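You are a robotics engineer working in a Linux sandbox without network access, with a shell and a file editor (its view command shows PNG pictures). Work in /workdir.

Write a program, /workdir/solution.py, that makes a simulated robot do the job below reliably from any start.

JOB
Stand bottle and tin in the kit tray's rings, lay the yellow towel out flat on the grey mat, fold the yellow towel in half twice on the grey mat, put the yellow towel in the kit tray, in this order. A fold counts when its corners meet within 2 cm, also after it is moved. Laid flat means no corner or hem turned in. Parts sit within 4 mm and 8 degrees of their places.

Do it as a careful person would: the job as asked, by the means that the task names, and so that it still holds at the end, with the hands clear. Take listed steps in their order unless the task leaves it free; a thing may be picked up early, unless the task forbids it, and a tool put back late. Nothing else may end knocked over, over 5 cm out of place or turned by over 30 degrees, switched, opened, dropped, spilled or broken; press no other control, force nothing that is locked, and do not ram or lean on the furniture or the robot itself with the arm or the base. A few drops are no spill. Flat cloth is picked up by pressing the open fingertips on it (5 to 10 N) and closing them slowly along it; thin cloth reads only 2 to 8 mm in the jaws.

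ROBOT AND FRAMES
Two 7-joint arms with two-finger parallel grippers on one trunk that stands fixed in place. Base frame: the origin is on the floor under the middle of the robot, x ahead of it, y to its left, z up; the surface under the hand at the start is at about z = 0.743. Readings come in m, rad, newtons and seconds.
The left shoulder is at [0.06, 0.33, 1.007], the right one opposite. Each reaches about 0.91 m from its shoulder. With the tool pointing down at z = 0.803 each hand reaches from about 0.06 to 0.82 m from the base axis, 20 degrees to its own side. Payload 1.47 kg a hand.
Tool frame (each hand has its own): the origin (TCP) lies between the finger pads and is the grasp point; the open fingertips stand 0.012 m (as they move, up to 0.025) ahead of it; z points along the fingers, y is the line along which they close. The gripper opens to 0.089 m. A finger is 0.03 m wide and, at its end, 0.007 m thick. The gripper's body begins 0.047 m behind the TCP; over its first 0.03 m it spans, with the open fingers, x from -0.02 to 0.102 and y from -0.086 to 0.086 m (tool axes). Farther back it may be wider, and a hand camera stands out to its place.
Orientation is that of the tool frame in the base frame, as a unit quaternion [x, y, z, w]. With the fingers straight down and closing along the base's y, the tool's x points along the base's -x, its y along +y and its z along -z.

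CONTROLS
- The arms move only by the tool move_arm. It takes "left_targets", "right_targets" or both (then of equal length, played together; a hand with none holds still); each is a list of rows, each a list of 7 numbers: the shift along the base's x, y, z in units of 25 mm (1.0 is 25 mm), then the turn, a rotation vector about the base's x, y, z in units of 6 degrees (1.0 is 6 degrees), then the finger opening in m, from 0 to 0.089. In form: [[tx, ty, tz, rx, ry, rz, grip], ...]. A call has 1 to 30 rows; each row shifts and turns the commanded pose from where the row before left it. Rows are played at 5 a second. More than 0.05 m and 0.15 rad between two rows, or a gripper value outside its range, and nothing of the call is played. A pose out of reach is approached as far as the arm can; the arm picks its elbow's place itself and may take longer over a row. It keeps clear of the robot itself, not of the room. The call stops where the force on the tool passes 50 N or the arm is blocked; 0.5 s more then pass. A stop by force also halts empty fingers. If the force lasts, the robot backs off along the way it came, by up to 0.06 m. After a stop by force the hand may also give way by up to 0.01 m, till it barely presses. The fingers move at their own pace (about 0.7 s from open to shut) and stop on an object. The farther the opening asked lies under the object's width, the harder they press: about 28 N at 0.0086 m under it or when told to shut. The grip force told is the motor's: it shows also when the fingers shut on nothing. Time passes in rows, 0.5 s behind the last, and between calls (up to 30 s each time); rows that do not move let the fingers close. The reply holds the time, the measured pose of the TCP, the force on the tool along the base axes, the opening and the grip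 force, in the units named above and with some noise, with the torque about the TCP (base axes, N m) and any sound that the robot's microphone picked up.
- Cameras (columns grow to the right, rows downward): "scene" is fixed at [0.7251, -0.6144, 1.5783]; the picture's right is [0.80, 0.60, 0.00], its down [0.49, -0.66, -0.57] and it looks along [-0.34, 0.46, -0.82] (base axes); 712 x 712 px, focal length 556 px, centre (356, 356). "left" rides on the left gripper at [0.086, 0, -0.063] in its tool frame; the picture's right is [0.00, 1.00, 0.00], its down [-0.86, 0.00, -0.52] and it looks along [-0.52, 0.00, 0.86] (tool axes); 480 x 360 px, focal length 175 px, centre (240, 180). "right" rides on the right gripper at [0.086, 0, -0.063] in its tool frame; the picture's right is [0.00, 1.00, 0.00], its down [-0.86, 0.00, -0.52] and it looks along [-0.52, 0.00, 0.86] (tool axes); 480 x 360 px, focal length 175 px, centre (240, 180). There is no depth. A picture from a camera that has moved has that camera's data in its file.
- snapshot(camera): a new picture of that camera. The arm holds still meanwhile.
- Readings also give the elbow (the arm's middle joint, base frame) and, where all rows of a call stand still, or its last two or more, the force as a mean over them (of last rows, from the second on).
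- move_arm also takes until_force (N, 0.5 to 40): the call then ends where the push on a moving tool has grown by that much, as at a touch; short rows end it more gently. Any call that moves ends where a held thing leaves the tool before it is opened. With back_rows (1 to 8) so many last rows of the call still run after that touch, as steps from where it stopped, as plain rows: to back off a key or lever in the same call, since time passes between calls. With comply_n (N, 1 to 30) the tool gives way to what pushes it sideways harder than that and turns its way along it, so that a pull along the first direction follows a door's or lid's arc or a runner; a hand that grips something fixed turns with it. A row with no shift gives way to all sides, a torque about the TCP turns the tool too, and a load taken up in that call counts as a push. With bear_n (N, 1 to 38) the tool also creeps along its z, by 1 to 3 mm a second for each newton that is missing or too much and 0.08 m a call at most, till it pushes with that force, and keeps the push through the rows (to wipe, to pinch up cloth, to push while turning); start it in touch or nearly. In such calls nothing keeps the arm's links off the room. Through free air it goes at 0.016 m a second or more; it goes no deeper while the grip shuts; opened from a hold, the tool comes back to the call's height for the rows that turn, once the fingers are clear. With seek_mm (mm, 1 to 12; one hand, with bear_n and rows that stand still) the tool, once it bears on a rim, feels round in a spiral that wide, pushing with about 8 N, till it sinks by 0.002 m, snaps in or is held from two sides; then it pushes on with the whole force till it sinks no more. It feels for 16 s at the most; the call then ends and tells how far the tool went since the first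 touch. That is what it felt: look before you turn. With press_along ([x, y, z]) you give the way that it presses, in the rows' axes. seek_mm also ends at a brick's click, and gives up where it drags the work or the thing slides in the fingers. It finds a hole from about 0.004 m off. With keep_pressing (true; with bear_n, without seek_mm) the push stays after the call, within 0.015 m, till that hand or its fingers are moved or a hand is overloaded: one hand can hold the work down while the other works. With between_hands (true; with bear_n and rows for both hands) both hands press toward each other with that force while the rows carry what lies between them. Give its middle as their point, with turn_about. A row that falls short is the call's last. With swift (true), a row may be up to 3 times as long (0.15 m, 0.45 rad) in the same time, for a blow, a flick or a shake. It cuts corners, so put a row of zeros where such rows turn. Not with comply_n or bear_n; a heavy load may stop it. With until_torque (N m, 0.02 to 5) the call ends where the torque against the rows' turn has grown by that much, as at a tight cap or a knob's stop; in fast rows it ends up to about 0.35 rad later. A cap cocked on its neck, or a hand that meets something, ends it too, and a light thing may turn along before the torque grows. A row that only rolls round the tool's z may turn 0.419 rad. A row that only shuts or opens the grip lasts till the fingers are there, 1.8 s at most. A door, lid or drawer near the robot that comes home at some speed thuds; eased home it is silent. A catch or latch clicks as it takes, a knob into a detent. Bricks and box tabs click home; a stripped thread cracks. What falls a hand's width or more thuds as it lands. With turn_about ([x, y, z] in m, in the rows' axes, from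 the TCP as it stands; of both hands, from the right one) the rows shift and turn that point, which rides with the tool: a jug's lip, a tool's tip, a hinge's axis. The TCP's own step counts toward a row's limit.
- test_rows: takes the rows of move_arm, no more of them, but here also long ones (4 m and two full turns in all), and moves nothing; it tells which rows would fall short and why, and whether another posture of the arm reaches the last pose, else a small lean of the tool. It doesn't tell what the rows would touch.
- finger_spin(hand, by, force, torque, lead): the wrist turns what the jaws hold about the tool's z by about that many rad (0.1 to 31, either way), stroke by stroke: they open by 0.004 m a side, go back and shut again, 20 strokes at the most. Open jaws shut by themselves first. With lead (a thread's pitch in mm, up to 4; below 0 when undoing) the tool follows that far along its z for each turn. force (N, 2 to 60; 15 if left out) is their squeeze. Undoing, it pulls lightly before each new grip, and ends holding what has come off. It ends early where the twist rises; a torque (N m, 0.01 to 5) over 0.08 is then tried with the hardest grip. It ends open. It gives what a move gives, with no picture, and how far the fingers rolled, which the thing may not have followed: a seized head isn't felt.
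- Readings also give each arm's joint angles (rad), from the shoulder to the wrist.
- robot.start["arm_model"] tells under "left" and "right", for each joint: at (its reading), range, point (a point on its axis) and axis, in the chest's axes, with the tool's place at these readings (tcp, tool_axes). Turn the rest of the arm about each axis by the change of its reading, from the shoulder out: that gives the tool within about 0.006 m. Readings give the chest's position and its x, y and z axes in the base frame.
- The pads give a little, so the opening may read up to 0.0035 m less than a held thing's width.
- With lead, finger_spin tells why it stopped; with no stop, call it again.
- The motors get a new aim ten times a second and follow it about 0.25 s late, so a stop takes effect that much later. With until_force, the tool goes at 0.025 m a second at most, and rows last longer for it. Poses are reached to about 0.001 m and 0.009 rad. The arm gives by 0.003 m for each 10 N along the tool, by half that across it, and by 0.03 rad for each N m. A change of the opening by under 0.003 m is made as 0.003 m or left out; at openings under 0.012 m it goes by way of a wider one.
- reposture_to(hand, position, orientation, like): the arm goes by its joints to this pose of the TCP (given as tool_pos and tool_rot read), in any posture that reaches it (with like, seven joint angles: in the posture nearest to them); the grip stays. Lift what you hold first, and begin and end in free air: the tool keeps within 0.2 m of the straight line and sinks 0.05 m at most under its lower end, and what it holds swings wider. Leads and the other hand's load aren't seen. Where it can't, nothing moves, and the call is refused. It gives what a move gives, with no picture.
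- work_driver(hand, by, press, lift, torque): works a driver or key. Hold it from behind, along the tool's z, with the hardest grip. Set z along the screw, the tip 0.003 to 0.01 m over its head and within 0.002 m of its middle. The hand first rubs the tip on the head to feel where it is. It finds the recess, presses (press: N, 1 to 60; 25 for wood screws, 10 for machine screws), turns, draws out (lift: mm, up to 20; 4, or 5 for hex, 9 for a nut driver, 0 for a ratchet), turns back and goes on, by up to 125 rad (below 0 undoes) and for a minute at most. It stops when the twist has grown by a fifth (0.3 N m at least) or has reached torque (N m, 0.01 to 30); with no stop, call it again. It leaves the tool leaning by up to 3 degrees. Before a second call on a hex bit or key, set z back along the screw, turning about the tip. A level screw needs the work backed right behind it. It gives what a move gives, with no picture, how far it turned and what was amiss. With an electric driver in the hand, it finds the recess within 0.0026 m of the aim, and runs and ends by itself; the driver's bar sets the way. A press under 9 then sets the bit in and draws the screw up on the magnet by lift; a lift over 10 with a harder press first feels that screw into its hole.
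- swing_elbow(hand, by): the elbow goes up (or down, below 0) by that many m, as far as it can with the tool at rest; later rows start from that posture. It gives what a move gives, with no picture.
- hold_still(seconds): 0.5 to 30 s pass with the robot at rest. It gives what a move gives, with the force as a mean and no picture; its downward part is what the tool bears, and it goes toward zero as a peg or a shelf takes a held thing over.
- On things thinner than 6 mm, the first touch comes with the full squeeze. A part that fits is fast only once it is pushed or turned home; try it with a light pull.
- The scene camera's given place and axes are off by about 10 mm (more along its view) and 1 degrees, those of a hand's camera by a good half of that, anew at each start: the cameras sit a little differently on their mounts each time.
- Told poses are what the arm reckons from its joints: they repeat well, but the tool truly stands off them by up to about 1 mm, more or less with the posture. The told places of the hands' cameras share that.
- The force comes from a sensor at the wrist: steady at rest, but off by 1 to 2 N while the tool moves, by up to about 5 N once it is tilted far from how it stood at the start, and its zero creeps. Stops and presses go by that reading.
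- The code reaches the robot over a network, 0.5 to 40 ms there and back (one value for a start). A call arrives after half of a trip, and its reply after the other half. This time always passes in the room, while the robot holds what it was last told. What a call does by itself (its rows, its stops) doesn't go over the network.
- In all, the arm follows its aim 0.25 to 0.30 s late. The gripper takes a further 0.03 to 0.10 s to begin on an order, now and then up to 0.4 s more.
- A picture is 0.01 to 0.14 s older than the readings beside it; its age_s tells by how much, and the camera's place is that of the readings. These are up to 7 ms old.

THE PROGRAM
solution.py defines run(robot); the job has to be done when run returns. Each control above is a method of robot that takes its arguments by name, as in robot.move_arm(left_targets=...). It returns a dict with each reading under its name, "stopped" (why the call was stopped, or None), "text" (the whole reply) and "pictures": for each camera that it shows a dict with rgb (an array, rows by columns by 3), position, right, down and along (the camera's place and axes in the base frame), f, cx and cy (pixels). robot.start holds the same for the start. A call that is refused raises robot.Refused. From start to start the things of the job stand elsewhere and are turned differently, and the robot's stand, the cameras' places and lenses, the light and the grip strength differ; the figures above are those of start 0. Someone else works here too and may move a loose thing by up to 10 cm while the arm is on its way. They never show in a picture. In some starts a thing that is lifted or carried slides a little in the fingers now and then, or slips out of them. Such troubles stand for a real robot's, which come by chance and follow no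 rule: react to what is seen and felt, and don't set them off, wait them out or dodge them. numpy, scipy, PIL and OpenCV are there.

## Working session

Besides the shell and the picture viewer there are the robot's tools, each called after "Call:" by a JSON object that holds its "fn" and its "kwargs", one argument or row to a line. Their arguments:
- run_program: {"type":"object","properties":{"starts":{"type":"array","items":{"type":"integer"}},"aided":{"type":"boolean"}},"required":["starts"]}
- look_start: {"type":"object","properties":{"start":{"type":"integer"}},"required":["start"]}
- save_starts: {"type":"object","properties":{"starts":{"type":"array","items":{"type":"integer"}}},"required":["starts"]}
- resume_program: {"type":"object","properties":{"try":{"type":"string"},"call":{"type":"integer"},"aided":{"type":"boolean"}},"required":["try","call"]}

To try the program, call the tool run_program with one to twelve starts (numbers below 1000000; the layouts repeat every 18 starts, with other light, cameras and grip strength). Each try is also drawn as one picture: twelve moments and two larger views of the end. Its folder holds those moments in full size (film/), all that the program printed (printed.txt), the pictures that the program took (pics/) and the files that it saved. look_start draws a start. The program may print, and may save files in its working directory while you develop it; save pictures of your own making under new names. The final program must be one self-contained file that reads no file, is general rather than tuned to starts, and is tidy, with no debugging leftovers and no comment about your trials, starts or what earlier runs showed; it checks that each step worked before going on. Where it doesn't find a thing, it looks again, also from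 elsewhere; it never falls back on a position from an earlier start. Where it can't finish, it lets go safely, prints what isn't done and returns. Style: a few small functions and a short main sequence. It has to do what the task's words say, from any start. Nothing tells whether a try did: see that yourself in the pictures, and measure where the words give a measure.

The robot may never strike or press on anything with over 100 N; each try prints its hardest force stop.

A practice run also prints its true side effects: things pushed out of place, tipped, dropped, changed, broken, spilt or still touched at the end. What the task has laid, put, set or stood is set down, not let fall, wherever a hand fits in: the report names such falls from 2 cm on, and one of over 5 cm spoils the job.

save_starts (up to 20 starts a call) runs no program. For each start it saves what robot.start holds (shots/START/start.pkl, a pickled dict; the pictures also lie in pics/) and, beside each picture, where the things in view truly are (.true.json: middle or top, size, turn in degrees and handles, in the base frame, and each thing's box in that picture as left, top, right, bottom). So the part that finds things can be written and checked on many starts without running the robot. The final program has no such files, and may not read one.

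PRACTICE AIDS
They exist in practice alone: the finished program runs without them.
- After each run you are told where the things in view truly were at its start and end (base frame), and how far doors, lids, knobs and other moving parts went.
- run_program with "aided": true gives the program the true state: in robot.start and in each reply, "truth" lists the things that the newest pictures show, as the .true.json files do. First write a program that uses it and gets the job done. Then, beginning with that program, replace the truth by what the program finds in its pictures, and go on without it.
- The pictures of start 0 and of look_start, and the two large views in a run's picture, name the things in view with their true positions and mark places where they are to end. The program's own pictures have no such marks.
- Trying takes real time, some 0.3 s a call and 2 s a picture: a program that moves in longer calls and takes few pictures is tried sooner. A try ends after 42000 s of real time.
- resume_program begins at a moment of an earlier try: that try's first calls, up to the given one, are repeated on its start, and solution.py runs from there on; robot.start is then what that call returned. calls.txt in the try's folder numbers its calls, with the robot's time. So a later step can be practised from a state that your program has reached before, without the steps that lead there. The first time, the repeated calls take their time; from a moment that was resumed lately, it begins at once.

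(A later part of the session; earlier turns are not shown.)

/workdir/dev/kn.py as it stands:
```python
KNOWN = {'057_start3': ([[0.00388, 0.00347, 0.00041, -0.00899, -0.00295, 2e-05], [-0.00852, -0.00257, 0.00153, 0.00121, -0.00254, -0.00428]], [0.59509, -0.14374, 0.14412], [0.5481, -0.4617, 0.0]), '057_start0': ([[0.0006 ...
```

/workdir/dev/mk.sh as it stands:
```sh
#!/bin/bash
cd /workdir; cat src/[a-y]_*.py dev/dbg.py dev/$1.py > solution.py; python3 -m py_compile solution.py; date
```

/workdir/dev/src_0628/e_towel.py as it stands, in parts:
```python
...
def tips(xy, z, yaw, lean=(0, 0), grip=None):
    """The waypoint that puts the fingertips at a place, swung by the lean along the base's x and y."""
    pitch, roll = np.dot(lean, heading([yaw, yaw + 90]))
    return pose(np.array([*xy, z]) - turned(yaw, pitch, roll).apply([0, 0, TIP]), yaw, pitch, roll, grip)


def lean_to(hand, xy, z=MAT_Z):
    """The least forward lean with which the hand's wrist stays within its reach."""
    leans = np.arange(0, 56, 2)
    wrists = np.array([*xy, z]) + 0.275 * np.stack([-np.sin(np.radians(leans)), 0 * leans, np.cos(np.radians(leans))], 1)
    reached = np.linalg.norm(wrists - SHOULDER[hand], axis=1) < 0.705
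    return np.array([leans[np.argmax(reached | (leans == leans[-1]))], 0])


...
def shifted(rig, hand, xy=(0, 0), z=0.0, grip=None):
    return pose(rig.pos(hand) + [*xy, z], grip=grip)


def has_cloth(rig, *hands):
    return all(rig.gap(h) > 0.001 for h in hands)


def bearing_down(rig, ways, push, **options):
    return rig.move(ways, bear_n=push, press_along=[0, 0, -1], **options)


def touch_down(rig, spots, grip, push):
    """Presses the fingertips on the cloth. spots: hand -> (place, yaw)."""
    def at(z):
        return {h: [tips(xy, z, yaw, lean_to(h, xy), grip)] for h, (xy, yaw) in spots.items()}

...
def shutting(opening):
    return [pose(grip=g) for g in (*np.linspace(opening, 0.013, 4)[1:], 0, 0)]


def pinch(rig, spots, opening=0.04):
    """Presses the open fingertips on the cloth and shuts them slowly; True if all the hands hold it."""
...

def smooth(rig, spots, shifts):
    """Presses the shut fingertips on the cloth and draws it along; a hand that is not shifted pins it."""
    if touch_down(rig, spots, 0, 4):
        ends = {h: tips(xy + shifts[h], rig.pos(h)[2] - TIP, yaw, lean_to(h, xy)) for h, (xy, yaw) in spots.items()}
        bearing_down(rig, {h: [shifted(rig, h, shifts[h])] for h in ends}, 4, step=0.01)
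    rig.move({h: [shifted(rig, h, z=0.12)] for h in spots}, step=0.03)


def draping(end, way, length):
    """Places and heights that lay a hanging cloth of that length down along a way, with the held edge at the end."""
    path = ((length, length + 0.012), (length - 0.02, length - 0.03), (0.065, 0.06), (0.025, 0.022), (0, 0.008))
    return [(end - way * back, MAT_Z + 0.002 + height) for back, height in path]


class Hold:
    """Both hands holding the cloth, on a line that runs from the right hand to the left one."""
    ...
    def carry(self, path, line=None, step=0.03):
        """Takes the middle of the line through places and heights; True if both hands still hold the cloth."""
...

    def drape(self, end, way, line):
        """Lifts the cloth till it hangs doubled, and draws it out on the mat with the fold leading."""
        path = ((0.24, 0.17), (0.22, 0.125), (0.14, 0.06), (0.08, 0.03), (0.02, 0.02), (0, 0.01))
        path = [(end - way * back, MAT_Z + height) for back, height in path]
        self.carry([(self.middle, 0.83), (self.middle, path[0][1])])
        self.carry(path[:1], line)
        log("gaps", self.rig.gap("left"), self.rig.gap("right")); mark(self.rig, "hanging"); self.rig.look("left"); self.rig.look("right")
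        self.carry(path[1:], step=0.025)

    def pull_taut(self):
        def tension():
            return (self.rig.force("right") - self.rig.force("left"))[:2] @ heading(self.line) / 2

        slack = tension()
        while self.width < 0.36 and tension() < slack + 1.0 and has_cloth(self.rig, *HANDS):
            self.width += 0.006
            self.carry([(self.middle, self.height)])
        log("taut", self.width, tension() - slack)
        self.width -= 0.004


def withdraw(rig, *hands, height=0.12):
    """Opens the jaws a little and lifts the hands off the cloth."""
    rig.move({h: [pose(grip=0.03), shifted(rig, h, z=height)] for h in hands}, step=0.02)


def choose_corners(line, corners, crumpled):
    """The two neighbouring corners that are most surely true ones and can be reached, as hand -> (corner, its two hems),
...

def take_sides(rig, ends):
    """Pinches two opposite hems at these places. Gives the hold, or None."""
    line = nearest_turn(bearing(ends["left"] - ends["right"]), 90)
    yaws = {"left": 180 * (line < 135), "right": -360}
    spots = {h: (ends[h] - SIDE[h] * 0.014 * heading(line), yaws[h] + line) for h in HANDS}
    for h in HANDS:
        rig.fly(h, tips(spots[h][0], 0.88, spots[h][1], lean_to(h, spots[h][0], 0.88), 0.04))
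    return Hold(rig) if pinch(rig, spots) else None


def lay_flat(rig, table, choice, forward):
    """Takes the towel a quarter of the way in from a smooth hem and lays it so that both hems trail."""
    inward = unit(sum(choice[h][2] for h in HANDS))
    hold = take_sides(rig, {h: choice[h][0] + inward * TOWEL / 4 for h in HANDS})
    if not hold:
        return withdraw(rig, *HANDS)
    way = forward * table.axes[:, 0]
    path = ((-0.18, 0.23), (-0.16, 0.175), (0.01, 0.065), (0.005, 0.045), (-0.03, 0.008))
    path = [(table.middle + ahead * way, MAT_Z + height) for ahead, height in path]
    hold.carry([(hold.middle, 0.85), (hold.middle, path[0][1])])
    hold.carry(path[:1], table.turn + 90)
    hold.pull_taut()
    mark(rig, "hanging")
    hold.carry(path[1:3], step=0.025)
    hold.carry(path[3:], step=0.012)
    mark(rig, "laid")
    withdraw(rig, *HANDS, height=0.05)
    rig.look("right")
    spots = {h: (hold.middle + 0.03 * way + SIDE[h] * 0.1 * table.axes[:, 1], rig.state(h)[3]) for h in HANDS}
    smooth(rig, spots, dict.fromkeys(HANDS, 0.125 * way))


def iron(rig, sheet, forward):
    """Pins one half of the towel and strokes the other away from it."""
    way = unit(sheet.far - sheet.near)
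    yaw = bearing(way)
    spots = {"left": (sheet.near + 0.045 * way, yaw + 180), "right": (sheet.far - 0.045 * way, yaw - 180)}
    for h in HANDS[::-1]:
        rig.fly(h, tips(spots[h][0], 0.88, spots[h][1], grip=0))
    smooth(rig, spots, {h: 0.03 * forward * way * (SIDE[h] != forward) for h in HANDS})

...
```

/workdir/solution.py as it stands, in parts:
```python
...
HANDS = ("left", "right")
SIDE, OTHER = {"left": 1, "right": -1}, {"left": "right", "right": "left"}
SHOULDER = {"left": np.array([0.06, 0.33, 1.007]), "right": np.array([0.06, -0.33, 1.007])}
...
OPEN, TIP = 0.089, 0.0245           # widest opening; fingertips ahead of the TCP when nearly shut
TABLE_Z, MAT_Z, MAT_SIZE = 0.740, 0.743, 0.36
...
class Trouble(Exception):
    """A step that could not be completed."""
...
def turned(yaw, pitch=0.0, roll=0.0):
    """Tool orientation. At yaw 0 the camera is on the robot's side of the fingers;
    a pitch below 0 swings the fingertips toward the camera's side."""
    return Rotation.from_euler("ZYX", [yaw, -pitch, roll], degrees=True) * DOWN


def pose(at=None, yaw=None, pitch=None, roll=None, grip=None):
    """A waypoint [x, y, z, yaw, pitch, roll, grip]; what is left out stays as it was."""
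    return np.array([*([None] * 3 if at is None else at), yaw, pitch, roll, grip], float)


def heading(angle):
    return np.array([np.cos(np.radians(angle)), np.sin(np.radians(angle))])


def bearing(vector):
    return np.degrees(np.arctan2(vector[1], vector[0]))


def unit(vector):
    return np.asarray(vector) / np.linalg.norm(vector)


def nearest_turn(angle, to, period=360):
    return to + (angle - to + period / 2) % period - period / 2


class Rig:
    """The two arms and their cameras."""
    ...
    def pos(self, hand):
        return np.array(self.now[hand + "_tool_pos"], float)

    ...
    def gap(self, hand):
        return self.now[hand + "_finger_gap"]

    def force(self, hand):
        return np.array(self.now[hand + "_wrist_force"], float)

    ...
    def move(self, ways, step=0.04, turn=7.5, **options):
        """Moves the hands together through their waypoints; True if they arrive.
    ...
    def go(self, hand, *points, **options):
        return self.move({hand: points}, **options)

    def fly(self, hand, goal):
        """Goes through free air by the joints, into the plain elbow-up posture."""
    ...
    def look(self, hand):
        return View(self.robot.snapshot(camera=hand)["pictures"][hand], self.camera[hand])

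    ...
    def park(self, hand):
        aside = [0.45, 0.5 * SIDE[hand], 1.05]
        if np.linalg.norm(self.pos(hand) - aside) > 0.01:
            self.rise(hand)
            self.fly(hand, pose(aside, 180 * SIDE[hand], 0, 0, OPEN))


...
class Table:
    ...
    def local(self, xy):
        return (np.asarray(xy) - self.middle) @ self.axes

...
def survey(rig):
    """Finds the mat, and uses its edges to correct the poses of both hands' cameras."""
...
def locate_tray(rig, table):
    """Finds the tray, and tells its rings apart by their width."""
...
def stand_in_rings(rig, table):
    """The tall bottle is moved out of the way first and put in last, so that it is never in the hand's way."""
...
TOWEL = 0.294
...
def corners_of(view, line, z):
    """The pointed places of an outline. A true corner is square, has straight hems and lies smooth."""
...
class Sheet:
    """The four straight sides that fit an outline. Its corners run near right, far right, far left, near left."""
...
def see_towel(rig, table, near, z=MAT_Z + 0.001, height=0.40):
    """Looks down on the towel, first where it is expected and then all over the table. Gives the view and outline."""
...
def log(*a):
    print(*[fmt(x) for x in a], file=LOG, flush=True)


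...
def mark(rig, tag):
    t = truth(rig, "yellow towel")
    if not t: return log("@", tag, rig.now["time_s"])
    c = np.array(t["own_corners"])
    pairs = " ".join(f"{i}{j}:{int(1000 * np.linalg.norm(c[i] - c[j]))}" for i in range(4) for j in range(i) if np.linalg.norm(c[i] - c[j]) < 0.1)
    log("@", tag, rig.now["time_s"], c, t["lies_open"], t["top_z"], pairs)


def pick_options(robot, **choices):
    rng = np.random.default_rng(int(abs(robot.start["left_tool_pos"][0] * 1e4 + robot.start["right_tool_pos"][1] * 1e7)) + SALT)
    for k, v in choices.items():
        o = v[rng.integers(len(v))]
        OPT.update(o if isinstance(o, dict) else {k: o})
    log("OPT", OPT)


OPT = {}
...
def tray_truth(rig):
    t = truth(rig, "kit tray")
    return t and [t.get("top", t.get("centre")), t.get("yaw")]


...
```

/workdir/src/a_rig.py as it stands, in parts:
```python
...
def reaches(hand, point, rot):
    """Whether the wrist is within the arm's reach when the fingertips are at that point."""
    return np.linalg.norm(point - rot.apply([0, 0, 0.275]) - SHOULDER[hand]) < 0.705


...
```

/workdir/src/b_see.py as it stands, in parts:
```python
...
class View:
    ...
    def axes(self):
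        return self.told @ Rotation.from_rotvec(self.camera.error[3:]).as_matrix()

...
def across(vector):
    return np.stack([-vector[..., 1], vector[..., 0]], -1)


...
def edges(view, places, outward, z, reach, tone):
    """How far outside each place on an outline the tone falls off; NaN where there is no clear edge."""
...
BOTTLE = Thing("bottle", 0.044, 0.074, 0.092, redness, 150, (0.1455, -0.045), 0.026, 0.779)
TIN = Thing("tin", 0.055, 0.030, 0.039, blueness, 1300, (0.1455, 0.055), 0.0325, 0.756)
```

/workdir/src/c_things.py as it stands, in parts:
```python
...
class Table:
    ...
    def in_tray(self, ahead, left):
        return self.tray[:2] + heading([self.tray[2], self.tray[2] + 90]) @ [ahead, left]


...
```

```bash
cd /workdir && sed -i 's/blueness, 1300,/blueness, 900,/' src/b_see.py && python3 - <<'EOF'
s=open('src/e_towel.py').read()
s=s.replace('''    leans = np.arange(0, 56, 2)
    wrists = np.array([*xy, z]) + 0.275 * np.stack([-np.sin(np.radians(leans)), 0 * leans, np.cos(np.radians(leans))], 1)
    reached = np.linalg.norm(wrists - SHOULDER[hand], axis=1) < 0.705
    return np.array([leans[np.argmax(reached | (leans == leans[-1]))], 0])
''','''    return np.array([next((lean for lean in range(0, 54, 2) if reaches(hand, [*xy, z], turned(0, lean))), 54), 0])
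''')
a=s.index("def smooth(rig"); b=s.index("def draping")
s=s[:a]+s[b:]
a=s.index("    def drape(self"); b=s.index("    def pull_taut")
s=s[:a]+'''    def drape(self, end, way, line, run):
        """Lifts the cloth till it hangs doubled, and draws it out on the mat with the fold leading."""
        path = ((run, 0.17), (run - 0.02, 0.125), (run - 0.10, 0.06), (run - 0.15, 0.028), (0.02, 0.02), (0, 0.01))
        path = [(end - way * back, MAT_Z + height) for back, height in path]
        self.carry([(self.middle, 0.83), (self.middle, path[0][1])])
        self.carry(path[:1], line)
        if OPT["taut"] and self.width > 0.2: self.pull_taut()
        log("gaps", self.rig.gap("left"), self.rig.gap("right")); mark(self.rig, "hanging"); self.rig.look("left"); self.rig.look("right")
        self.carry(path[1:], step=0.025)

'''+s[b:]
a=s.index("def take_sides")
s=s[:a]+'''def take_sides(rig, ends):
    """Pinches two opposite hems at these places. Gives the hold, or None."""
    line = nearest_turn(bearing(ends["left"] - ends["right"]), 90)
    yaws = {"left": 180 * (line < 135), "right": -360}
    spots = {h: (ends[h] - SIDE[h] * 0.014 * heading(line), yaws[h] + line) for h in HANDS}
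    for h in HANDS:
        rig.fly(h, tips(spots[h][0], 0.88, spots[h][1], lean_to(h, spots[h][0], 0.88), 0.04))
    return Hold(rig) if pinch(rig, spots) else None


def lay_flat(rig, table, choice, forward):
    """Takes the towel a quarter of the way in from a smooth hem. The rest trails out flat, and the
    smooth hem is set down at its place; some slack is left between them."""
    inward = unit(sum(choice[h][2] for h in HANDS))
    hold = take_sides(rig, {h: choice[h][0] + inward * TOWEL / 4 for h in HANDS})
    if hold:
        way = forward * table.axes[:, 0]
        path = ((-0.13, 0.235), (-0.11, 0.18), (0.06, 0.09), (0.135, 0.078), (0.135, 0.058), (0.12, 0.04), (0.085, 0.012))
        path = [(table.middle + ahead * way, MAT_Z + height) for ahead, height in path]
        hold.carry([(hold.middle, 0.85), (hold.middle, path[0][1])])
        hold.carry(path[:1], table.turn + 90)
        hold.pull_taut()
        hold.carry(path[1:4], step=0.025)
        hold.carry(path[4:], step=0.012)
        mark(rig, "laid")
    withdraw(rig, *HANDS)


def iron(rig, table, sheet):
    """Presses on the two hems that are too near each other and draws them apart, each to its place on the mat."""
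    ends = (sheet.near, sheet.far) if sheet.size[0] < sheet.size[1] else (sheet.left, sheet.right)
    way, slack = unit(ends[1] - ends[0]), TOWEL + 0.012 - sheet.size.min()
    first = np.clip((ends[0] - table.middle) @ way + TOWEL / 2, 0, slack)
    spots = {"left": (ends[0] + 0.022 * way, bearing(way)), "right": (ends[1] - 0.022 * way, bearing(way) - 180)}
    log("IRON", sheet.size, first, slack - first)
    for h in HANDS[::-1]:
        rig.fly(h, tips(spots[h][0], 0.88, spots[h][1], grip=0.04))
    if touch_down(rig, spots, 0.04, 4):
        shifts = {"left": -first * way, "right": (slack - first) * way}
        bearing_down(rig, {h: [shifted(rig, h, shifts[h])] for h in HANDS}, 4, step=0.008)
    rig.move({h: [shifted(rig, h, z=0.12)] for h in HANDS}, step=0.03)


def lies_flat(table, sheet):
    log("flat?", sheet.size, sheet.flaw, table.local(sheet.middle), bearing(sheet.far - sheet.near))
    return sheet.size.min() > TOWEL - 0.002 and sheet.flaw < 0.007 and np.abs(table.local(sheet.line)).max() < MAT_SIZE / 2


def spread(rig, table, near, crumpled=0):
    """Shakes out, lays and irons the towel till it lies flat on the mat; gives its sides."""
    ironings = 0
    for _ in range(10):
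        view, line = see_towel(rig, table, near)
        mark(rig, "seen")
        sheet, near = Sheet(line), table.middle
        if lies_flat(table, sheet):
            return sheet
        if ironings and 0.19 < sheet.size.min() < TOWEL and sheet.size.max() > 0.28 and sheet.flaw < 0.025:
            iron(rig, table, sheet)
            ironings -= 1
            continue
        choice, forward = choose_corners(line, corners_of(view, line, MAT_Z), crumpled)
        if choice is None:
            raise Trouble("no corners")
        wide = np.linalg.norm(choice["left"][0] - choice["right"][0]) > 0.275 and cv2.contourArea(np.float32(line)) > 0.06
        log("LAY" if wide else "SHAKE", [choice[h][0] for h in HANDS], forward)
        (lay_flat if wide else shake_out)(rig, table, choice, forward)
        crumpled, ironings = forward, 2 * wide
    raise Trouble("the towel does not lie flat")


def fold_across(rig, table, sheet):
    """Lifts the flat towel by both ends of its middle line, so that it hangs doubled, and lays it down again."""
    hold = take_sides(rig, {"left": sheet.left, "right": sheet.right})
    if hold:
        fold = max(table.tray[0] - table.middle[0] + TOWEL / 4, 0.47 - table.middle[0], 0)
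        hold.drape(table.at(min(fold, 0.12), 0), table.axes[:, 0], table.turn + 90, OPT["run1"])
    withdraw(rig, *HANDS)


def hem_at(view, place, inward):
    """Where the towel's edge is, near a place."""
    places = place + np.linspace(-0.01, 0.01, 5)[:, None] * across(inward)
    offsets = edges(view, places, -inward[None], MAT_Z + 0.002, 0.01, yellowness)
    return place - inward * np.median(np.nan_to_num(offsets))


def fold_along(rig, table, sheet):
    """Lifts the doubled towel by its middle line. A pinch takes only the layer that it touches, so the left hand
    first pushes the upper hem back a little and then tips its fingers' corners onto the lower one."""
    way, opening = across(unit(sheet.right - sheet.left)), OPT["g"]

    def corner_at(hand, xy, z, lean):
        inward, (back, up) = SIDE[hand] * way, 0.015 * heading(lean)
        return tips(xy + back * inward, z + up, bearing(way) - 180 * (hand == "right"), lean * inward, opening)

    def touch(hand, xy, lean):
        rig.go(hand, corner_at(hand, xy, 0.76, lean), step=0.02)
        rig.go(hand, corner_at(hand, xy, 0.74, lean), until_force=3, step=0.004)

    rig.fly("right", corner_at("right", sheet.far + 0.03 * way, 0.84, 10))
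    rig.fly("left", corner_at("left", sheet.near - 0.01 * way, 0.80, 0))
    hem = hem_at(rig.look("left"), sheet.near, way) + 0.002 * way
    touch("left", hem - OPT["drag"] * way, 0)
    bearing_down(rig, {"left": [pose(), shifted(rig, "left", OPT["drag"] * way)]}, 4, step=0.004)
    bearing_down(rig, {"left": [corner_at("left", hem, rig.pos("left")[2] - TIP - 0.001, 20)]}, 4, step=0.015, turn=4)
    rig.go("right", corner_at("right", sheet.far + 0.005 * way, 0.79, 10))
    touch("right", hem_at(rig.look("right"), sheet.far, -way) + 0.002 * way, 10)
    bearing_down(rig, {h: [pose()] * 3 + shutting(opening) for h in HANDS}, 7)
    log("pinch", rig.gap("left"), rig.gap("right")); mark(rig, "pinched"); rig.look("left"); rig.look("right")
    if has_cloth(rig, *HANDS):
        Hold(rig, 10).drape(table.at(table.local(sheet.middle)[0], -0.085), -table.axes[:, 1], table.turn + 180, 0.24)
    withdraw(rig, *HANDS)


def drag_to_tray(rig, table, sheet):
    """Nips the second fold and draws the towel over the tray's wall, so that it never hangs free."""
    way, bite, mode = unit(sheet.left - sheet.right), OPT["bite"], OPT["mode"]
    yaw, opening, lean = bearing(way) - 270, bite + 0.009, OPT["roll"] * way
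    rig.fly("right", tips(sheet.right, 0.82, yaw, lean, opening))
    inner = hem_at(rig.look("right"), sheet.right, way) + bite * way
    shut = [way * (opening - p[6]) / 2 for p in shutting(opening)]
    rig.go("right", tips(inner - way * opening / 2, 0.77, yaw, lean), step=0.02)
    if mode == "pin":
        rig.go("right", tips(inner - way * opening / 2, 0.742, yaw, lean), until_force=2, step=0.004)
        log("down", rig.pos("right"), rig.force("right")); rig.look("right")
        rig.go("right", *[shifted(rig, "right", d, 0, p[6]) for d, p in zip(shut, shutting(opening))])
    else:
        rig.go("right", tips(inner - way * opening / 2, 0.749, yaw, lean), step=0.01); rig.look("right")
        rig.go("right", *[shifted(rig, "right", d, 0, p[6]) for d, p in zip(shut, shutting(opening))])
    log("nip", rig.gap("right"), rig.pos("right"))
    if mode == "walk":
        rig.look("right")
        rig.go("right", tips(inner + 0.004 * way, 0.76, yaw), tips(inner + 0.014 * way, 0.766, yaw), step=0.008); rig.look("right")
        inner, bite = inner + 0.012 * way, bite + 0.012
        rig.go("right", pose(grip=0.018), tips(inner, 0.751, yaw), pose(grip=0), pose(), step=0.01)
        log("walked", rig.gap("right"))
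    mark(rig, "nipped"); rig.look("right")
    along = heading(table.tray[2] + 90)
    end = table.in_tray(0, bite - TOWEL / 4)
    path = ((inner - 0.01 * way, 0.77), (inner - 0.05 * way, 0.795), (end + 0.17 * along, 0.795), (end + 0.05 * along, 0.79), (end + 0.02 * along, 0.765), (end, 0.753))
    ways = [tips(xy, z, table.tray[2] - 180, lean_to("right", xy)) for xy, z in path]
    rig.go("right", *ways[:3], step=0.02)
    mark(rig, "over"); rig.look("right")
    rig.go("right", *ways[3:], step=0.02)
    mark(rig, "laid"); rig.look("right")
    withdraw(rig, "right")
'''
open('src/e_towel.py','w').write(s)
EOF
cat > dev/m3.py <<'EOF'
def run(robot):
    rig = Rig(robot)
    pick_options(robot, t=[dict(mode="pin", bite=0.022, roll=6), dict(mode="walk", bite=0.016, roll=0), dict(mode="nip", bite=0.016, roll=0)],
                 taut=[0, 1], run1=[0.18], g=[0.034], drag=[0.008])
    try:
        table = survey(rig)
        log("mat", table.middle, table.turn, tray_truth(rig))
        try:
            stand_in_rings(rig, table)
        except Trouble as e:
            log("TROUBLE", e); print("TROUBLE", e)
            rig.park("right")
            if table.tray is None:
                locate_tray(rig, table)
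        log("===== spread")
        sheet = spread(rig, table, table.at(-0.05, 0.3))
        for step, near in ((fold_across, (-0.05, 0)), (fold_along, (-0.04, -0.01)), (drag_to_tray, (-0.047, -0.318))):
            log("=====", step.__name__)
            if step is drag_to_tray: locate_tray(rig, table)
            step(rig, table, sheet)
            sheet = Sheet(see_towel(rig, table, table.at(*near), MAT_Z + 0.004, 0.3)[1])
            mark(rig, "RESULT")
            log("sheet", sheet.corners, sheet.size, sheet.flaw)
    except Trouble as e:
        print("TROUBLE", e)
EOF
cat > dev/m4.py <<'EOF'
def run(robot):
    rig = Rig(robot)
    try:
        table = survey(rig)
        log("mat", table.middle, table.turn, tray_truth(rig))
        stand_in_rings(rig, table)
        log("DONE", rig.now["time_s"])
    except Trouble as e:
        log("TROUBLE", e); print("TROUBLE", e)
EOF
dev/mk.sh m4; python3 -m pyflakes solution.py 2>/dev/null | head
```

```text
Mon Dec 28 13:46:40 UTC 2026
```

Call:
{"fn": "run_program", "kwargs": {
  "starts": [1,2,4,6,9,13],
  "aided": true
}}

```text
start 1: the program ran to its end; ended at 174 s after 147 calls; force stops 0; side effects: none; picture: runs/068_start1/film.png
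truly, at the start (base frame, m): polish bottle middle [0.513, 0.303, 0.801], turned 85.0 degrees; wax tin middle [0.767, 0.144, 0.76], turned -64.0 degrees; yellow towel middle [0.395, 0.305, 0.756], its own corners [[0.327, 0.399, 0.751], [0.398, 0.33, 0.741], [0.296, 0.213, 0.741], [0.468, 0.221, 0.741]], 26% lying open; grey mat top [0.445, -0.045, 0.743], turned -90.0 degrees; kit tray top [0.398, -0.363, 0.744], turned -90.0 degrees; kit tray middle [0.43, -0.363, 0.757], turned -90.0 degrees
truly, at the end (base frame, m): polish bottle middle [0.543, -0.408, 0.805], turned 80.0 degrees; wax tin middle [0.543, -0.309, 0.764], turned -65.0 degrees; yellow towel middle [0.395, 0.305, 0.756], its own corners [[0.327, 0.399, 0.751], [0.398, 0.33, 0.741], [0.296, 0.213, 0.741], [0.468, 0.221, 0.741]], 26% lying open; grey mat top [0.445, -0.045, 0.743], turned -90.0 degrees; kit tray top [0.398, -0.363, 0.744], turned -90.0 degrees; kit tray middle [0.431, -0.363, 0.757], turned -90.0 degrees

start 2: the program ran to its end; ended at 243 s after 197 calls; force stops 0; side effects: none; picture: runs/068_start2/film.png
truly, at the start (base frame, m): polish bottle middle [0.691, 0.237, 0.801], turned 76.0 degrees; wax tin middle [0.814, 0.286, 0.76], turned 43.0 degrees; yellow towel middle [0.453, 0.32, 0.755], its own corners [[0.361, 0.393, 0.741], [0.436, 0.34, 0.741], [0.409, 0.173, 0.764], [0.578, 0.328, 0.745]], 35% lying open; grey mat top [0.545, 0.005, 0.743], turned -90.0 degrees; kit tray top [0.498, -0.313, 0.744], turned -90.0 degrees; kit tray middle [0.531, -0.313, 0.757], turned -90.0 degrees
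truly, at the end (base frame, m): polish bottle middle [0.465, -0.024, 0.804], turned 75.0 degrees; wax tin middle [0.596, -0.116, 0.763], turned 34.0 degrees; yellow towel middle [0.453, 0.32, 0.755], its own corners [[0.361, 0.393, 0.741], [0.436, 0.34, 0.741], [0.409, 0.173, 0.764], [0.578, 0.328, 0.745]], 35% lying open; grey mat top [0.545, 0.005, 0.743], turned -90.0 degrees; kit tray top [0.498, -0.313, 0.744], turned -90.0 degrees; kit tray middle [0.531, -0.313, 0.757], turned -90.0 degrees
TROUBLE the tin was not found

start 4: the program ran to its end; ended at 341 s after 273 calls; force stops 0; side effects: none; picture: runs/068_start4/film.png
truly, at the start (base frame, m): polish bottle middle [0.745, 0.206, 0.801], turned 35.0 degrees; wax tin middle [0.652, 0.274, 0.76], turned -24.0 degrees; yellow towel middle [0.459, 0.233, 0.76], its own corners [[0.39, 0.331, 0.745], [0.451, 0.253, 0.741], [0.365, 0.117, 0.745], [0.566, 0.243, 0.741]], 32% lying open; grey mat top [0.545, -0.045, 0.743], turned -90.0 degrees; kit tray top [0.498, -0.363, 0.744], turned -90.0 degrees; kit tray middle [0.53, -0.363, 0.757], turned -90.0 degrees
truly, at the end (base frame, m): polish bottle middle [0.472, -0.07, 0.804], turned 34.0 degrees; wax tin middle [0.635, -0.021, 0.763], turned -11.0 degrees; yellow towel middle [0.459, 0.233, 0.76], its own corners [[0.39, 0.331, 0.745], [0.451, 0.253, 0.741], [0.365, 0.117, 0.745], [0.566, 0.243, 0.741]], 32% lying open; grey mat top [0.545, -0.045, 0.743], turned -90.0 degrees; kit tray top [0.498, -0.363, 0.744], turned -90.0 degrees; kit tray middle [0.53, -0.363, 0.757], turned -90.0 degrees
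TROUBLE the tin is not in its ring

start 6: the program ran to its end; ended at 222 s after 179 calls; force stops 0; side effects: none; picture: runs/068_start6/film.png
truly, at the start (base frame, m): polish bottle middle [0.773, 0.082, 0.801], turned -170.0 degrees; wax tin middle [0.69, 0.185, 0.76], turned 98.0 degrees; yellow towel middle [0.523, 0.149, 0.757], its own corners [[0.465, 0.263, 0.752], [0.515, 0.179, 0.741], [0.451, 0.023, 0.778], [0.638, 0.136, 0.741]], 32% lying open; grey mat top [0.595, -0.145, 0.743], turned -90.0 degrees; kit tray top [0.548, -0.463, 0.744], turned -90.0 degrees; kit tray middle [0.581, -0.463, 0.757], turned -90.0 degrees
truly, at the end (base frame, m): polish bottle middle [0.516, -0.175, 0.804], turned -170.0 degrees; wax tin middle [0.692, -0.407, 0.764], turned 101.0 degrees; yellow towel middle [0.523, 0.149, 0.757], its own corners [[0.465, 0.263, 0.752], [0.515, 0.179, 0.741], [0.451, 0.023, 0.778], [0.638, 0.136, 0.741]], 32% lying open; grey mat top [0.595, -0.145, 0.743], turned -90.0 degrees; kit tray top [0.548, -0.463, 0.744], turned -90.0 degrees; kit tray middle [0.581, -0.463, 0.757], turned -90.0 degrees
TROUBLE the tin was not found

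start 9: the program ran to its end; ended at 371 s after 307 calls; force stops 0; side effects: none; picture: runs/068_start9/film.png
truly, at the start (base frame, m): polish bottle middle [0.6, 0.387, 0.801], turned -93.0 degrees; wax tin middle [0.655, 0.302, 0.76], turned -116.0 degrees; yellow towel middle [0.461, 0.377, 0.756], its own corners [[0.405, 0.49, 0.752], [0.448, 0.404, 0.741], [0.35, 0.267, 0.741], [0.557, 0.339, 0.742]], 34% lying open; grey mat top [0.495, 0.055, 0.743], turned -90.0 degrees; kit tray top [0.448, -0.263, 0.744], turned -90.0 degrees; kit tray middle [0.481, -0.263, 0.757], turned -90.0 degrees
truly, at the end (base frame, m): polish bottle middle [0.414, 0.026, 0.804], turned -96.0 degrees; wax tin middle [0.576, 0.097, 0.763], turned -124.0 degrees; yellow towel middle [0.461, 0.377, 0.756], its own corners [[0.405, 0.49, 0.752], [0.448, 0.404, 0.741], [0.35, 0.267, 0.741], [0.557, 0.339, 0.742]], 34% lying open; grey mat top [0.495, 0.055, 0.743], turned -90.0 degrees; kit tray top [0.445, -0.263, 0.744], turned -89.0 degrees; kit tray middle [0.478, -0.263, 0.757], turned -89.0 degrees
TROUBLE the tin is not in its ring

start 13: the program ran to its end; ended at 324 s after 255 calls; force stops 0; side effects: none; picture: runs/068_start13/film.png
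truly, at the start (base frame, m): polish bottle middle [0.902, 0.147, 0.801], turned -110.0 degrees; wax tin middle [0.752, 0.169, 0.76], turned -151.0 degrees; yellow towel middle [0.511, 0.231, 0.756], its own corners [[0.504, 0.349, 0.789], [0.527, 0.265, 0.741], [0.372, 0.21, 0.732], [0.567, 0.102, 0.742]], 33% lying open; grey mat top [0.595, -0.095, 0.743], turned -90.0 degrees; kit tray top [0.548, -0.413, 0.744], turned -90.0 degrees; kit tray middle [0.581, -0.413, 0.757], turned -90.0 degrees
truly, at the end (base frame, m): polish bottle middle [0.516, -0.124, 0.804], turned -110.0 degrees; wax tin middle [0.689, -0.061, 0.763], turned -149.0 degrees; yellow towel middle [0.511, 0.231, 0.756], its own corners [[0.504, 0.349, 0.789], [0.527, 0.265, 0.741], [0.372, 0.21, 0.732], [0.567, 0.102, 0.742]], 33% lying open; grey mat top [0.595, -0.095, 0.743], turned -90.0 degrees; kit tray top [0.548, -0.413, 0.744], turned -90.0 degrees; kit tray middle [0.581, -0.413, 0.757], turned -90.0 degrees
TROUBLE the tin is not in its ring
```

```bash
cd /workdir; for i in 1 2 4 6 9 13; do echo "--$i"; cut -c1-120 runs/068_start$i/log.txt | sed 's/located //; s/\[true /[/; s/\.743 0\]//' | head -42 | tr '\n' '|' | cut -c1-1900; echo; done
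```

```text
--1
mat [.4449 -.0448] .032 [[.398 -.363 .744] -90.0]|bottle left [.5119 .3026] None [[.513 .303] .74 0]|  gripped .0428 [[.513 .303] .74 0]|  carried True [[.38 -.069] .741 15]|  lowered [-.0004 -.0004 .0268]|bottle right [.3833 -.0547] None [[.384 -.054] |tray [.3984 -.3626 .] [[.398 -.363 .744] -90.0]|tin left [.7666 .1439] None [[.767 .144] .74 0]|  gripped .0548 [[.767 .144] .74 0]|  carried True [[.537 -.014] .764 0]|  lowered [. .0002 .004]|tin right [.5358 -.0152] None [[.536 -.015] |  gripped .0548 [[.536 -.015] |  carried True [[.458 -.309] .789 0]|ring [.543 -.3087] .6|  slid 6 6219|  carried True [[.544 -.308] .788 0]|  lowered [.0004 -.0005 .0006]|tin right [.5422 -.3107] None [[.543 -.309] .744 0]|tray [.3986 -.3627 .] [[.398 -.363 .744] -90.0]|bottle right [.3839 -.0544] None [[.384 -.054] |  gripped .0424 [[.384 -.054] |  carried True [[.46 -.408] .788 0]|ring [.5433 -.4083] .5167|  slid 29 3894|  carried True [[.546 -.408] .789 0]|  lowered [-.0005 -. .0011]|bottle right [.542 -.4079] None [[.543 -.408] .744 0]|DONE 173.8|

--2
mat [.5445 .0049] -.1086 [[.498 -.313 .744] -90.0]|bottle left [.6903 .2357] None [[.691 .237] .74 0]|  gripped .0424 [[.691 .236] .74 0]|  carried True [[.464 -.025] .765 1]|  lowered [.0003 . .0032]|bottle right [.4643 -.0225] None [[.465 -.024] |tray [.4973 -.3132 .] [[.498 -.313 .744] -90.0]|tin left [.8139 .2855] None [[.814 .286] .74 0]|  gripped .0548 [[.814 .286] .74 0]|  carried True [[.635 .035] .765 0]|  lowered [.0001 -.0006 .0029]|tin right [.6362 .0372] None [[.635 .035] |  gripped .0548 [[.635 .037] |  carried True [[.556 -.258] .775 6]|ring [.6436 -.2562] .55|  slid 2131 5629|  carried True [[.636 .035] .777 6]|  lowered [-.0004 -.0001 .0128]|tray [.498 -.3133 .] [[.498 -.313 .744] -90.0]|tin right [.6351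 .0351] None [[.635 .033] |  gripped .0536 [[.635 .035] |   !! stop 166.4 stopped in row 11 (right hand): the held thing left the tool; the commanded pose is now the measured on|  carried False [[.596 -.116] |tray [.4978 -.3125 .] [[.498 -.313 .744] -90.0]|TROUBLE the tin was not found|

--4
mat [.5445 -.0443] -.0105 [[.498 -.363 .744] -90.0]|bottle left [.7449 .206] None [[.745 .206] .74 0]|  gripped .042 [[.745 .207] .74 0]|  carried True [[.468 -.073] .743 5]|  lowered [.0003 -.0005 .0248]|bottle right [.4711 -.0691] None [[.472 -.07] |tray [.4984 -.3623 .] [[.498 -.363 .744] -90.0]|tin left [.6525 .2747] None [[.652 .274] .74 0]|  gripped .0549 [[.652 .275] .74 0]|  carried True [[.633 -.014] .764 0]|  lowered [.0002 -.0001 .0033]|tin right [.6344 -.0115] None [[.634 -.014] |  gripped .042 [[.552 -.039] |tray [.4987 -.3624 .] [[.498 -.363 .744] -90.0]|tin right [.5616 -.0331] None [[.552 -.039] |  gripped .054 [[.552 -.033] |   !! stop 153.7 stopped in row 6 (right hand): the held thing left the tool; the commanded pose is now the measured one|  carried False [[.617 -.025] |tin right [.6177 -.0224] None [[.617 -.025] |  gripped .0536 [[.617 -.023] |   !! stop 172.9 stopped in row 8 (right hand): the held thing left the tool; the commanded pose is now the measured one|  carried False [[.602 -.089] |tray [.4979 -.3625 .] [[.498 -.363 .744] -90.0]|tin right [.6029 -.0864] None [[.602 -.089] |  gripped .0536 [[.602 -.087] |  carried True [[.634 -.015] .79 0]|  lowered [-.0006 -.0002 .]|tin right [.6332 -.0134] None [[.633 -.015] |  gripped .0536 [[.633 -.014] |  carried True [[.556 -.308] .79 0]|ring [.6445 -.3062] .4167|  slid 69 7204|  carried True [[.634 -.014] .789 0]|   !! stop 222.5 stopped in row 7 (right hand): the held thing left the tool; the commanded pose is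 now the measured one|  lowered [.0007 .0011 .0223]|tray [.4988 -.3619 .] [[.498 -.363 .744] -90.0]|tin right [.635 -.0106] None [[.635 -.013] |  gripped .0536 [[.636 -.012] |   !! stop 246.4 stopped in row 5 (right hand): the held thing left the tool; the commanded pose is now the measured one|  carried False [[.632 -.025] |tray [.4993 -.3625 .] [[.498 -.363 .744] -90.0]|tin right [.6321 -

--6
mat [.5942 -.1425] .3848 [[.548 -.463 .744] -90.0]|bottle left [.77 .0835] None [[.773 .082] .74 0]|  gripped .0422 [[.773 .082] .74 0]|  carried True [[.517 -.175] .765 0]|  lowered [.0002 -. .0032]|bottle right [.5149 -.1738] None [[.516 -.175] |tray [.5475 -.4611 .] [[.548 -.463 .744] -90.0]|tin left [.6891 .1883] None [[.69 .185] .74 0]|  gripped .0547 [[.691 .187] .74 0]|   !! stop 101.0 stopped in row 6 (left hand): the held thing left the tool; the commanded pose is now the measured one|  carried False [[.695 .174] .74 0]|tin left [.6936 .1755] None [[.695 .174] .74 0]|  gripped .0547 [[.695 .174] .74 0]|  carried True [[.685 -.113] .766 0]|  lowered [.0004 .0001 .0022]|tin right [.6857 -.1091] None [[.685 -.114] |  gripped .0538 [[.685 -.11] |  carried True [[.607 -.404] .789 0]|ring [.6928 -.4063] .6167|  slid 24 5049|  carried True [[.692 -.407] .788 1]|  lowered [.0004 -.0005 .0009]|refused left [.8 -.04 1.04 180.0 -30.0 . .09] it found no way there; nothing moved|   !! 174.2 left hand  : row 5 (row 5: the arm is stretched; short by 0.021 m and 0.0 rad)|TROUBLE the tin was not found|

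--9
mat [.4944 .0563] .0117 [[.448 -.263 .744] -90.0]|bottle left [.6007 .3873] None [[.6 .387] .74 0]|  gripped .0423 [[.6 .387] .74 0]|  carried True [[.414 .027] .765 0]|  lowered [-.0001 -.0009 .0027]|bottle right [.4127 .027] None [[.414 .026] |tray [.448 -.2616 .] [[.448 -.263 .744] -90.0]|tin left [.6556 .3022] None [[.655 .302] .74 0]|  gripped .0549 [[.655 .302] .74 0]|  carried True [[.583 .086] .764 0]|  lowered [-.0003 -.0004 .0034]|tin right [.5872 .0907] None [[.583 .086] |  gripped .0549 [[.583 .09] |   !! stop 127.6 stopped in row 10 (right hand): the held thing left the tool; the commanded pose is now the measured on|  carried False [[.538 -.052] |tray [.4479 -.2618 .] [[.448 -.263 .744] -90.0]|tin right [.5463 -.0488] None [[.538 -.052] |  gripped .054 [[.538 -.049] |   !! stop 181.6 stopped in row 8 (right hand): the held thing left the tool; the commanded pose is now the measured one|  carried False [[.577 .075] |tin right [.5827 .0794] None [[.577 .075] |  gripped .0535 [[.577 .079] |  carried True [[.499 -.206] .789 0]|ring [.5923 -.2055] .55|  slid 4 5834|  carried True [[.586 -.206] .789 0]|  lowered [.001 . .0148]|  carried True [[.575 .078] .789 0]|  lowered [.0001 -.0006 .0008]|tray [.4473 -.2618 .] [[.447 -.263 .744] -90.0]|tin right [.5818 .0834] None [[.576 .078] |  gripped .0535 [[.576 .082] |  carried True [[.498 -.207] .788 0]|ring [.5912 -.2052] .5833|  slid 13 5865|  carried True [[.585 -.206] .788 0]|  lowered [.0009 -.0001 .0148]|  carried True [[.574 .084] .789 1]|  lowered [.0003 -.0001 .0009]|tray [.446 -.2613 .] [[.446 -.263 .744] -89.0]|tin right [.5822 .0872] None [[.576 .083] |  gripped .0535 [[.576 .086] |

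--13
mat [.5943 -.0946] .0988 [[.548 -.413 .744] -90.0]|bottle left [.8997 .1449] None [[.902 .147] .74 0]|  gripped .0422 [[.902 .146] .74 0]|  carried True [[.517 -.124] .763 0]|  lowered [-. .0002 .0044]|bottle right [.5147 -.1236] None [[.516 -.124] |tray [.5493 -.4132 .] [[.548 -.413 .744] -90.0]|tin left [.7502 .1685] None [[.752 .169] .74 0]|  gripped .0544 [[.751 .169] .74 0]|  carried True [[.686 -.064] .765 0]|  lowered [.0007 -.0007 .0031]|tin right [.6849 -.0638] None [[.686 -.065] |  gripped .0544 [[.686 -.064] |  carried True [[.609 -.36] .789 0]|ring [.6929 -.3565] .5|  slid 126 7144|  carried True [[.687 -.064] .789 0]|  lowered [.001 -.0003 .0006]|tray [.5483 -.4127 .] [[.548 -.413 .744] -90.0]|tin right [.6864 -.0643] None [[.687 -.065] |  gripped .0544 [[.687 -.065] |  carried True [[.608 -.359] .79 0]|ring [.6931 -.3565] .5167|  slid 167 7120|  carried True [[.687 -.065] .791 0]|  lowered [.0007 -.0001 -.0002]|tray [.5495 -.4129 .] [[.548 -.413 .744] -90.0]|tin right [.6871 -.064] None [[.688 -.065] |  gripped .0544 [[.688 -.064] |  carried True [[.607 -.357] .789 0]|ring [.6931 -.3567] .5667|  slid 142 7164|  carried True [[.689 -.067] .789 0]|  lowered [-. .0011 .0003]|tray [.5489 -.4134 .] [[.548 -.413 .744] -90.0]|tin right [.6871 -.0629] None [[.688 -.064] |  gripped .0544 [[.688 -.064] |  carried True [[.607 -.359] .789 0]|ring [.6928 -.3572] .5167|  slid 156 7102|  carried True [[.687 -.064] .789 0]|  lowered [.0009 .0013 .0003]|
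```

```bash
cd /workdir && ls && ls dev src && wc -l src/* && cat dev/mk.sh dev/mx.sh
```

```text
__pycache__
dev
pics
runs
shots
solution.py
src
start0
dev:
base.py
both.py
data.py
dbg.py
e1.py
e10.py
e11.py
e2.py
e3.py
e4.py
e5.py
e6.py
e7.py
e8.py
e9.py
env.py
ex.py
kn.py
known.py
last.py
last.sh
lg.sh
looks.py
m1.py
m2.py
m3.py
m4.py
mk.sh
mx.sh
old_e_towel.py
s1.py
sheet.py
src_0628
t_things.py
x1.py
x10.py
x11.py
x12.py
x13.py
x14.py
x15.py
x16.py
x17.py
x18.py
x19.py
x2.py
x20.py
x21.py
x22.py
x3.py
x4.py
x5.py
x6.py
x7.py
x8.py
x9.py
xa.py
y1.py
y2.py
y3.py
y4.py
y5.py
zoom.py

src:
a_rig.py
b_see.py
c_things.py
d_outline.py
e_towel.py
  162 src/a_rig.py
  231 src/b_see.py
  251 src/c_things.py
   80 src/d_outline.py
  326 src/e_towel.py
 1050 total
#!/bin/bash
cd /workdir; cat src/[a-y]_*.py dev/dbg.py dev/$1.py > solution.py; python3 -m py_compile solution.py; date
#!/bin/bash
cd /workdir; (cat src/[a-y]_*.py dev/dbg.py dev/ex.py dev/kn.py; echo "STAMP = $(date +%s)"; cat dev/$1.py) > solution.py; python3 -m py_compile solution.py; date
```

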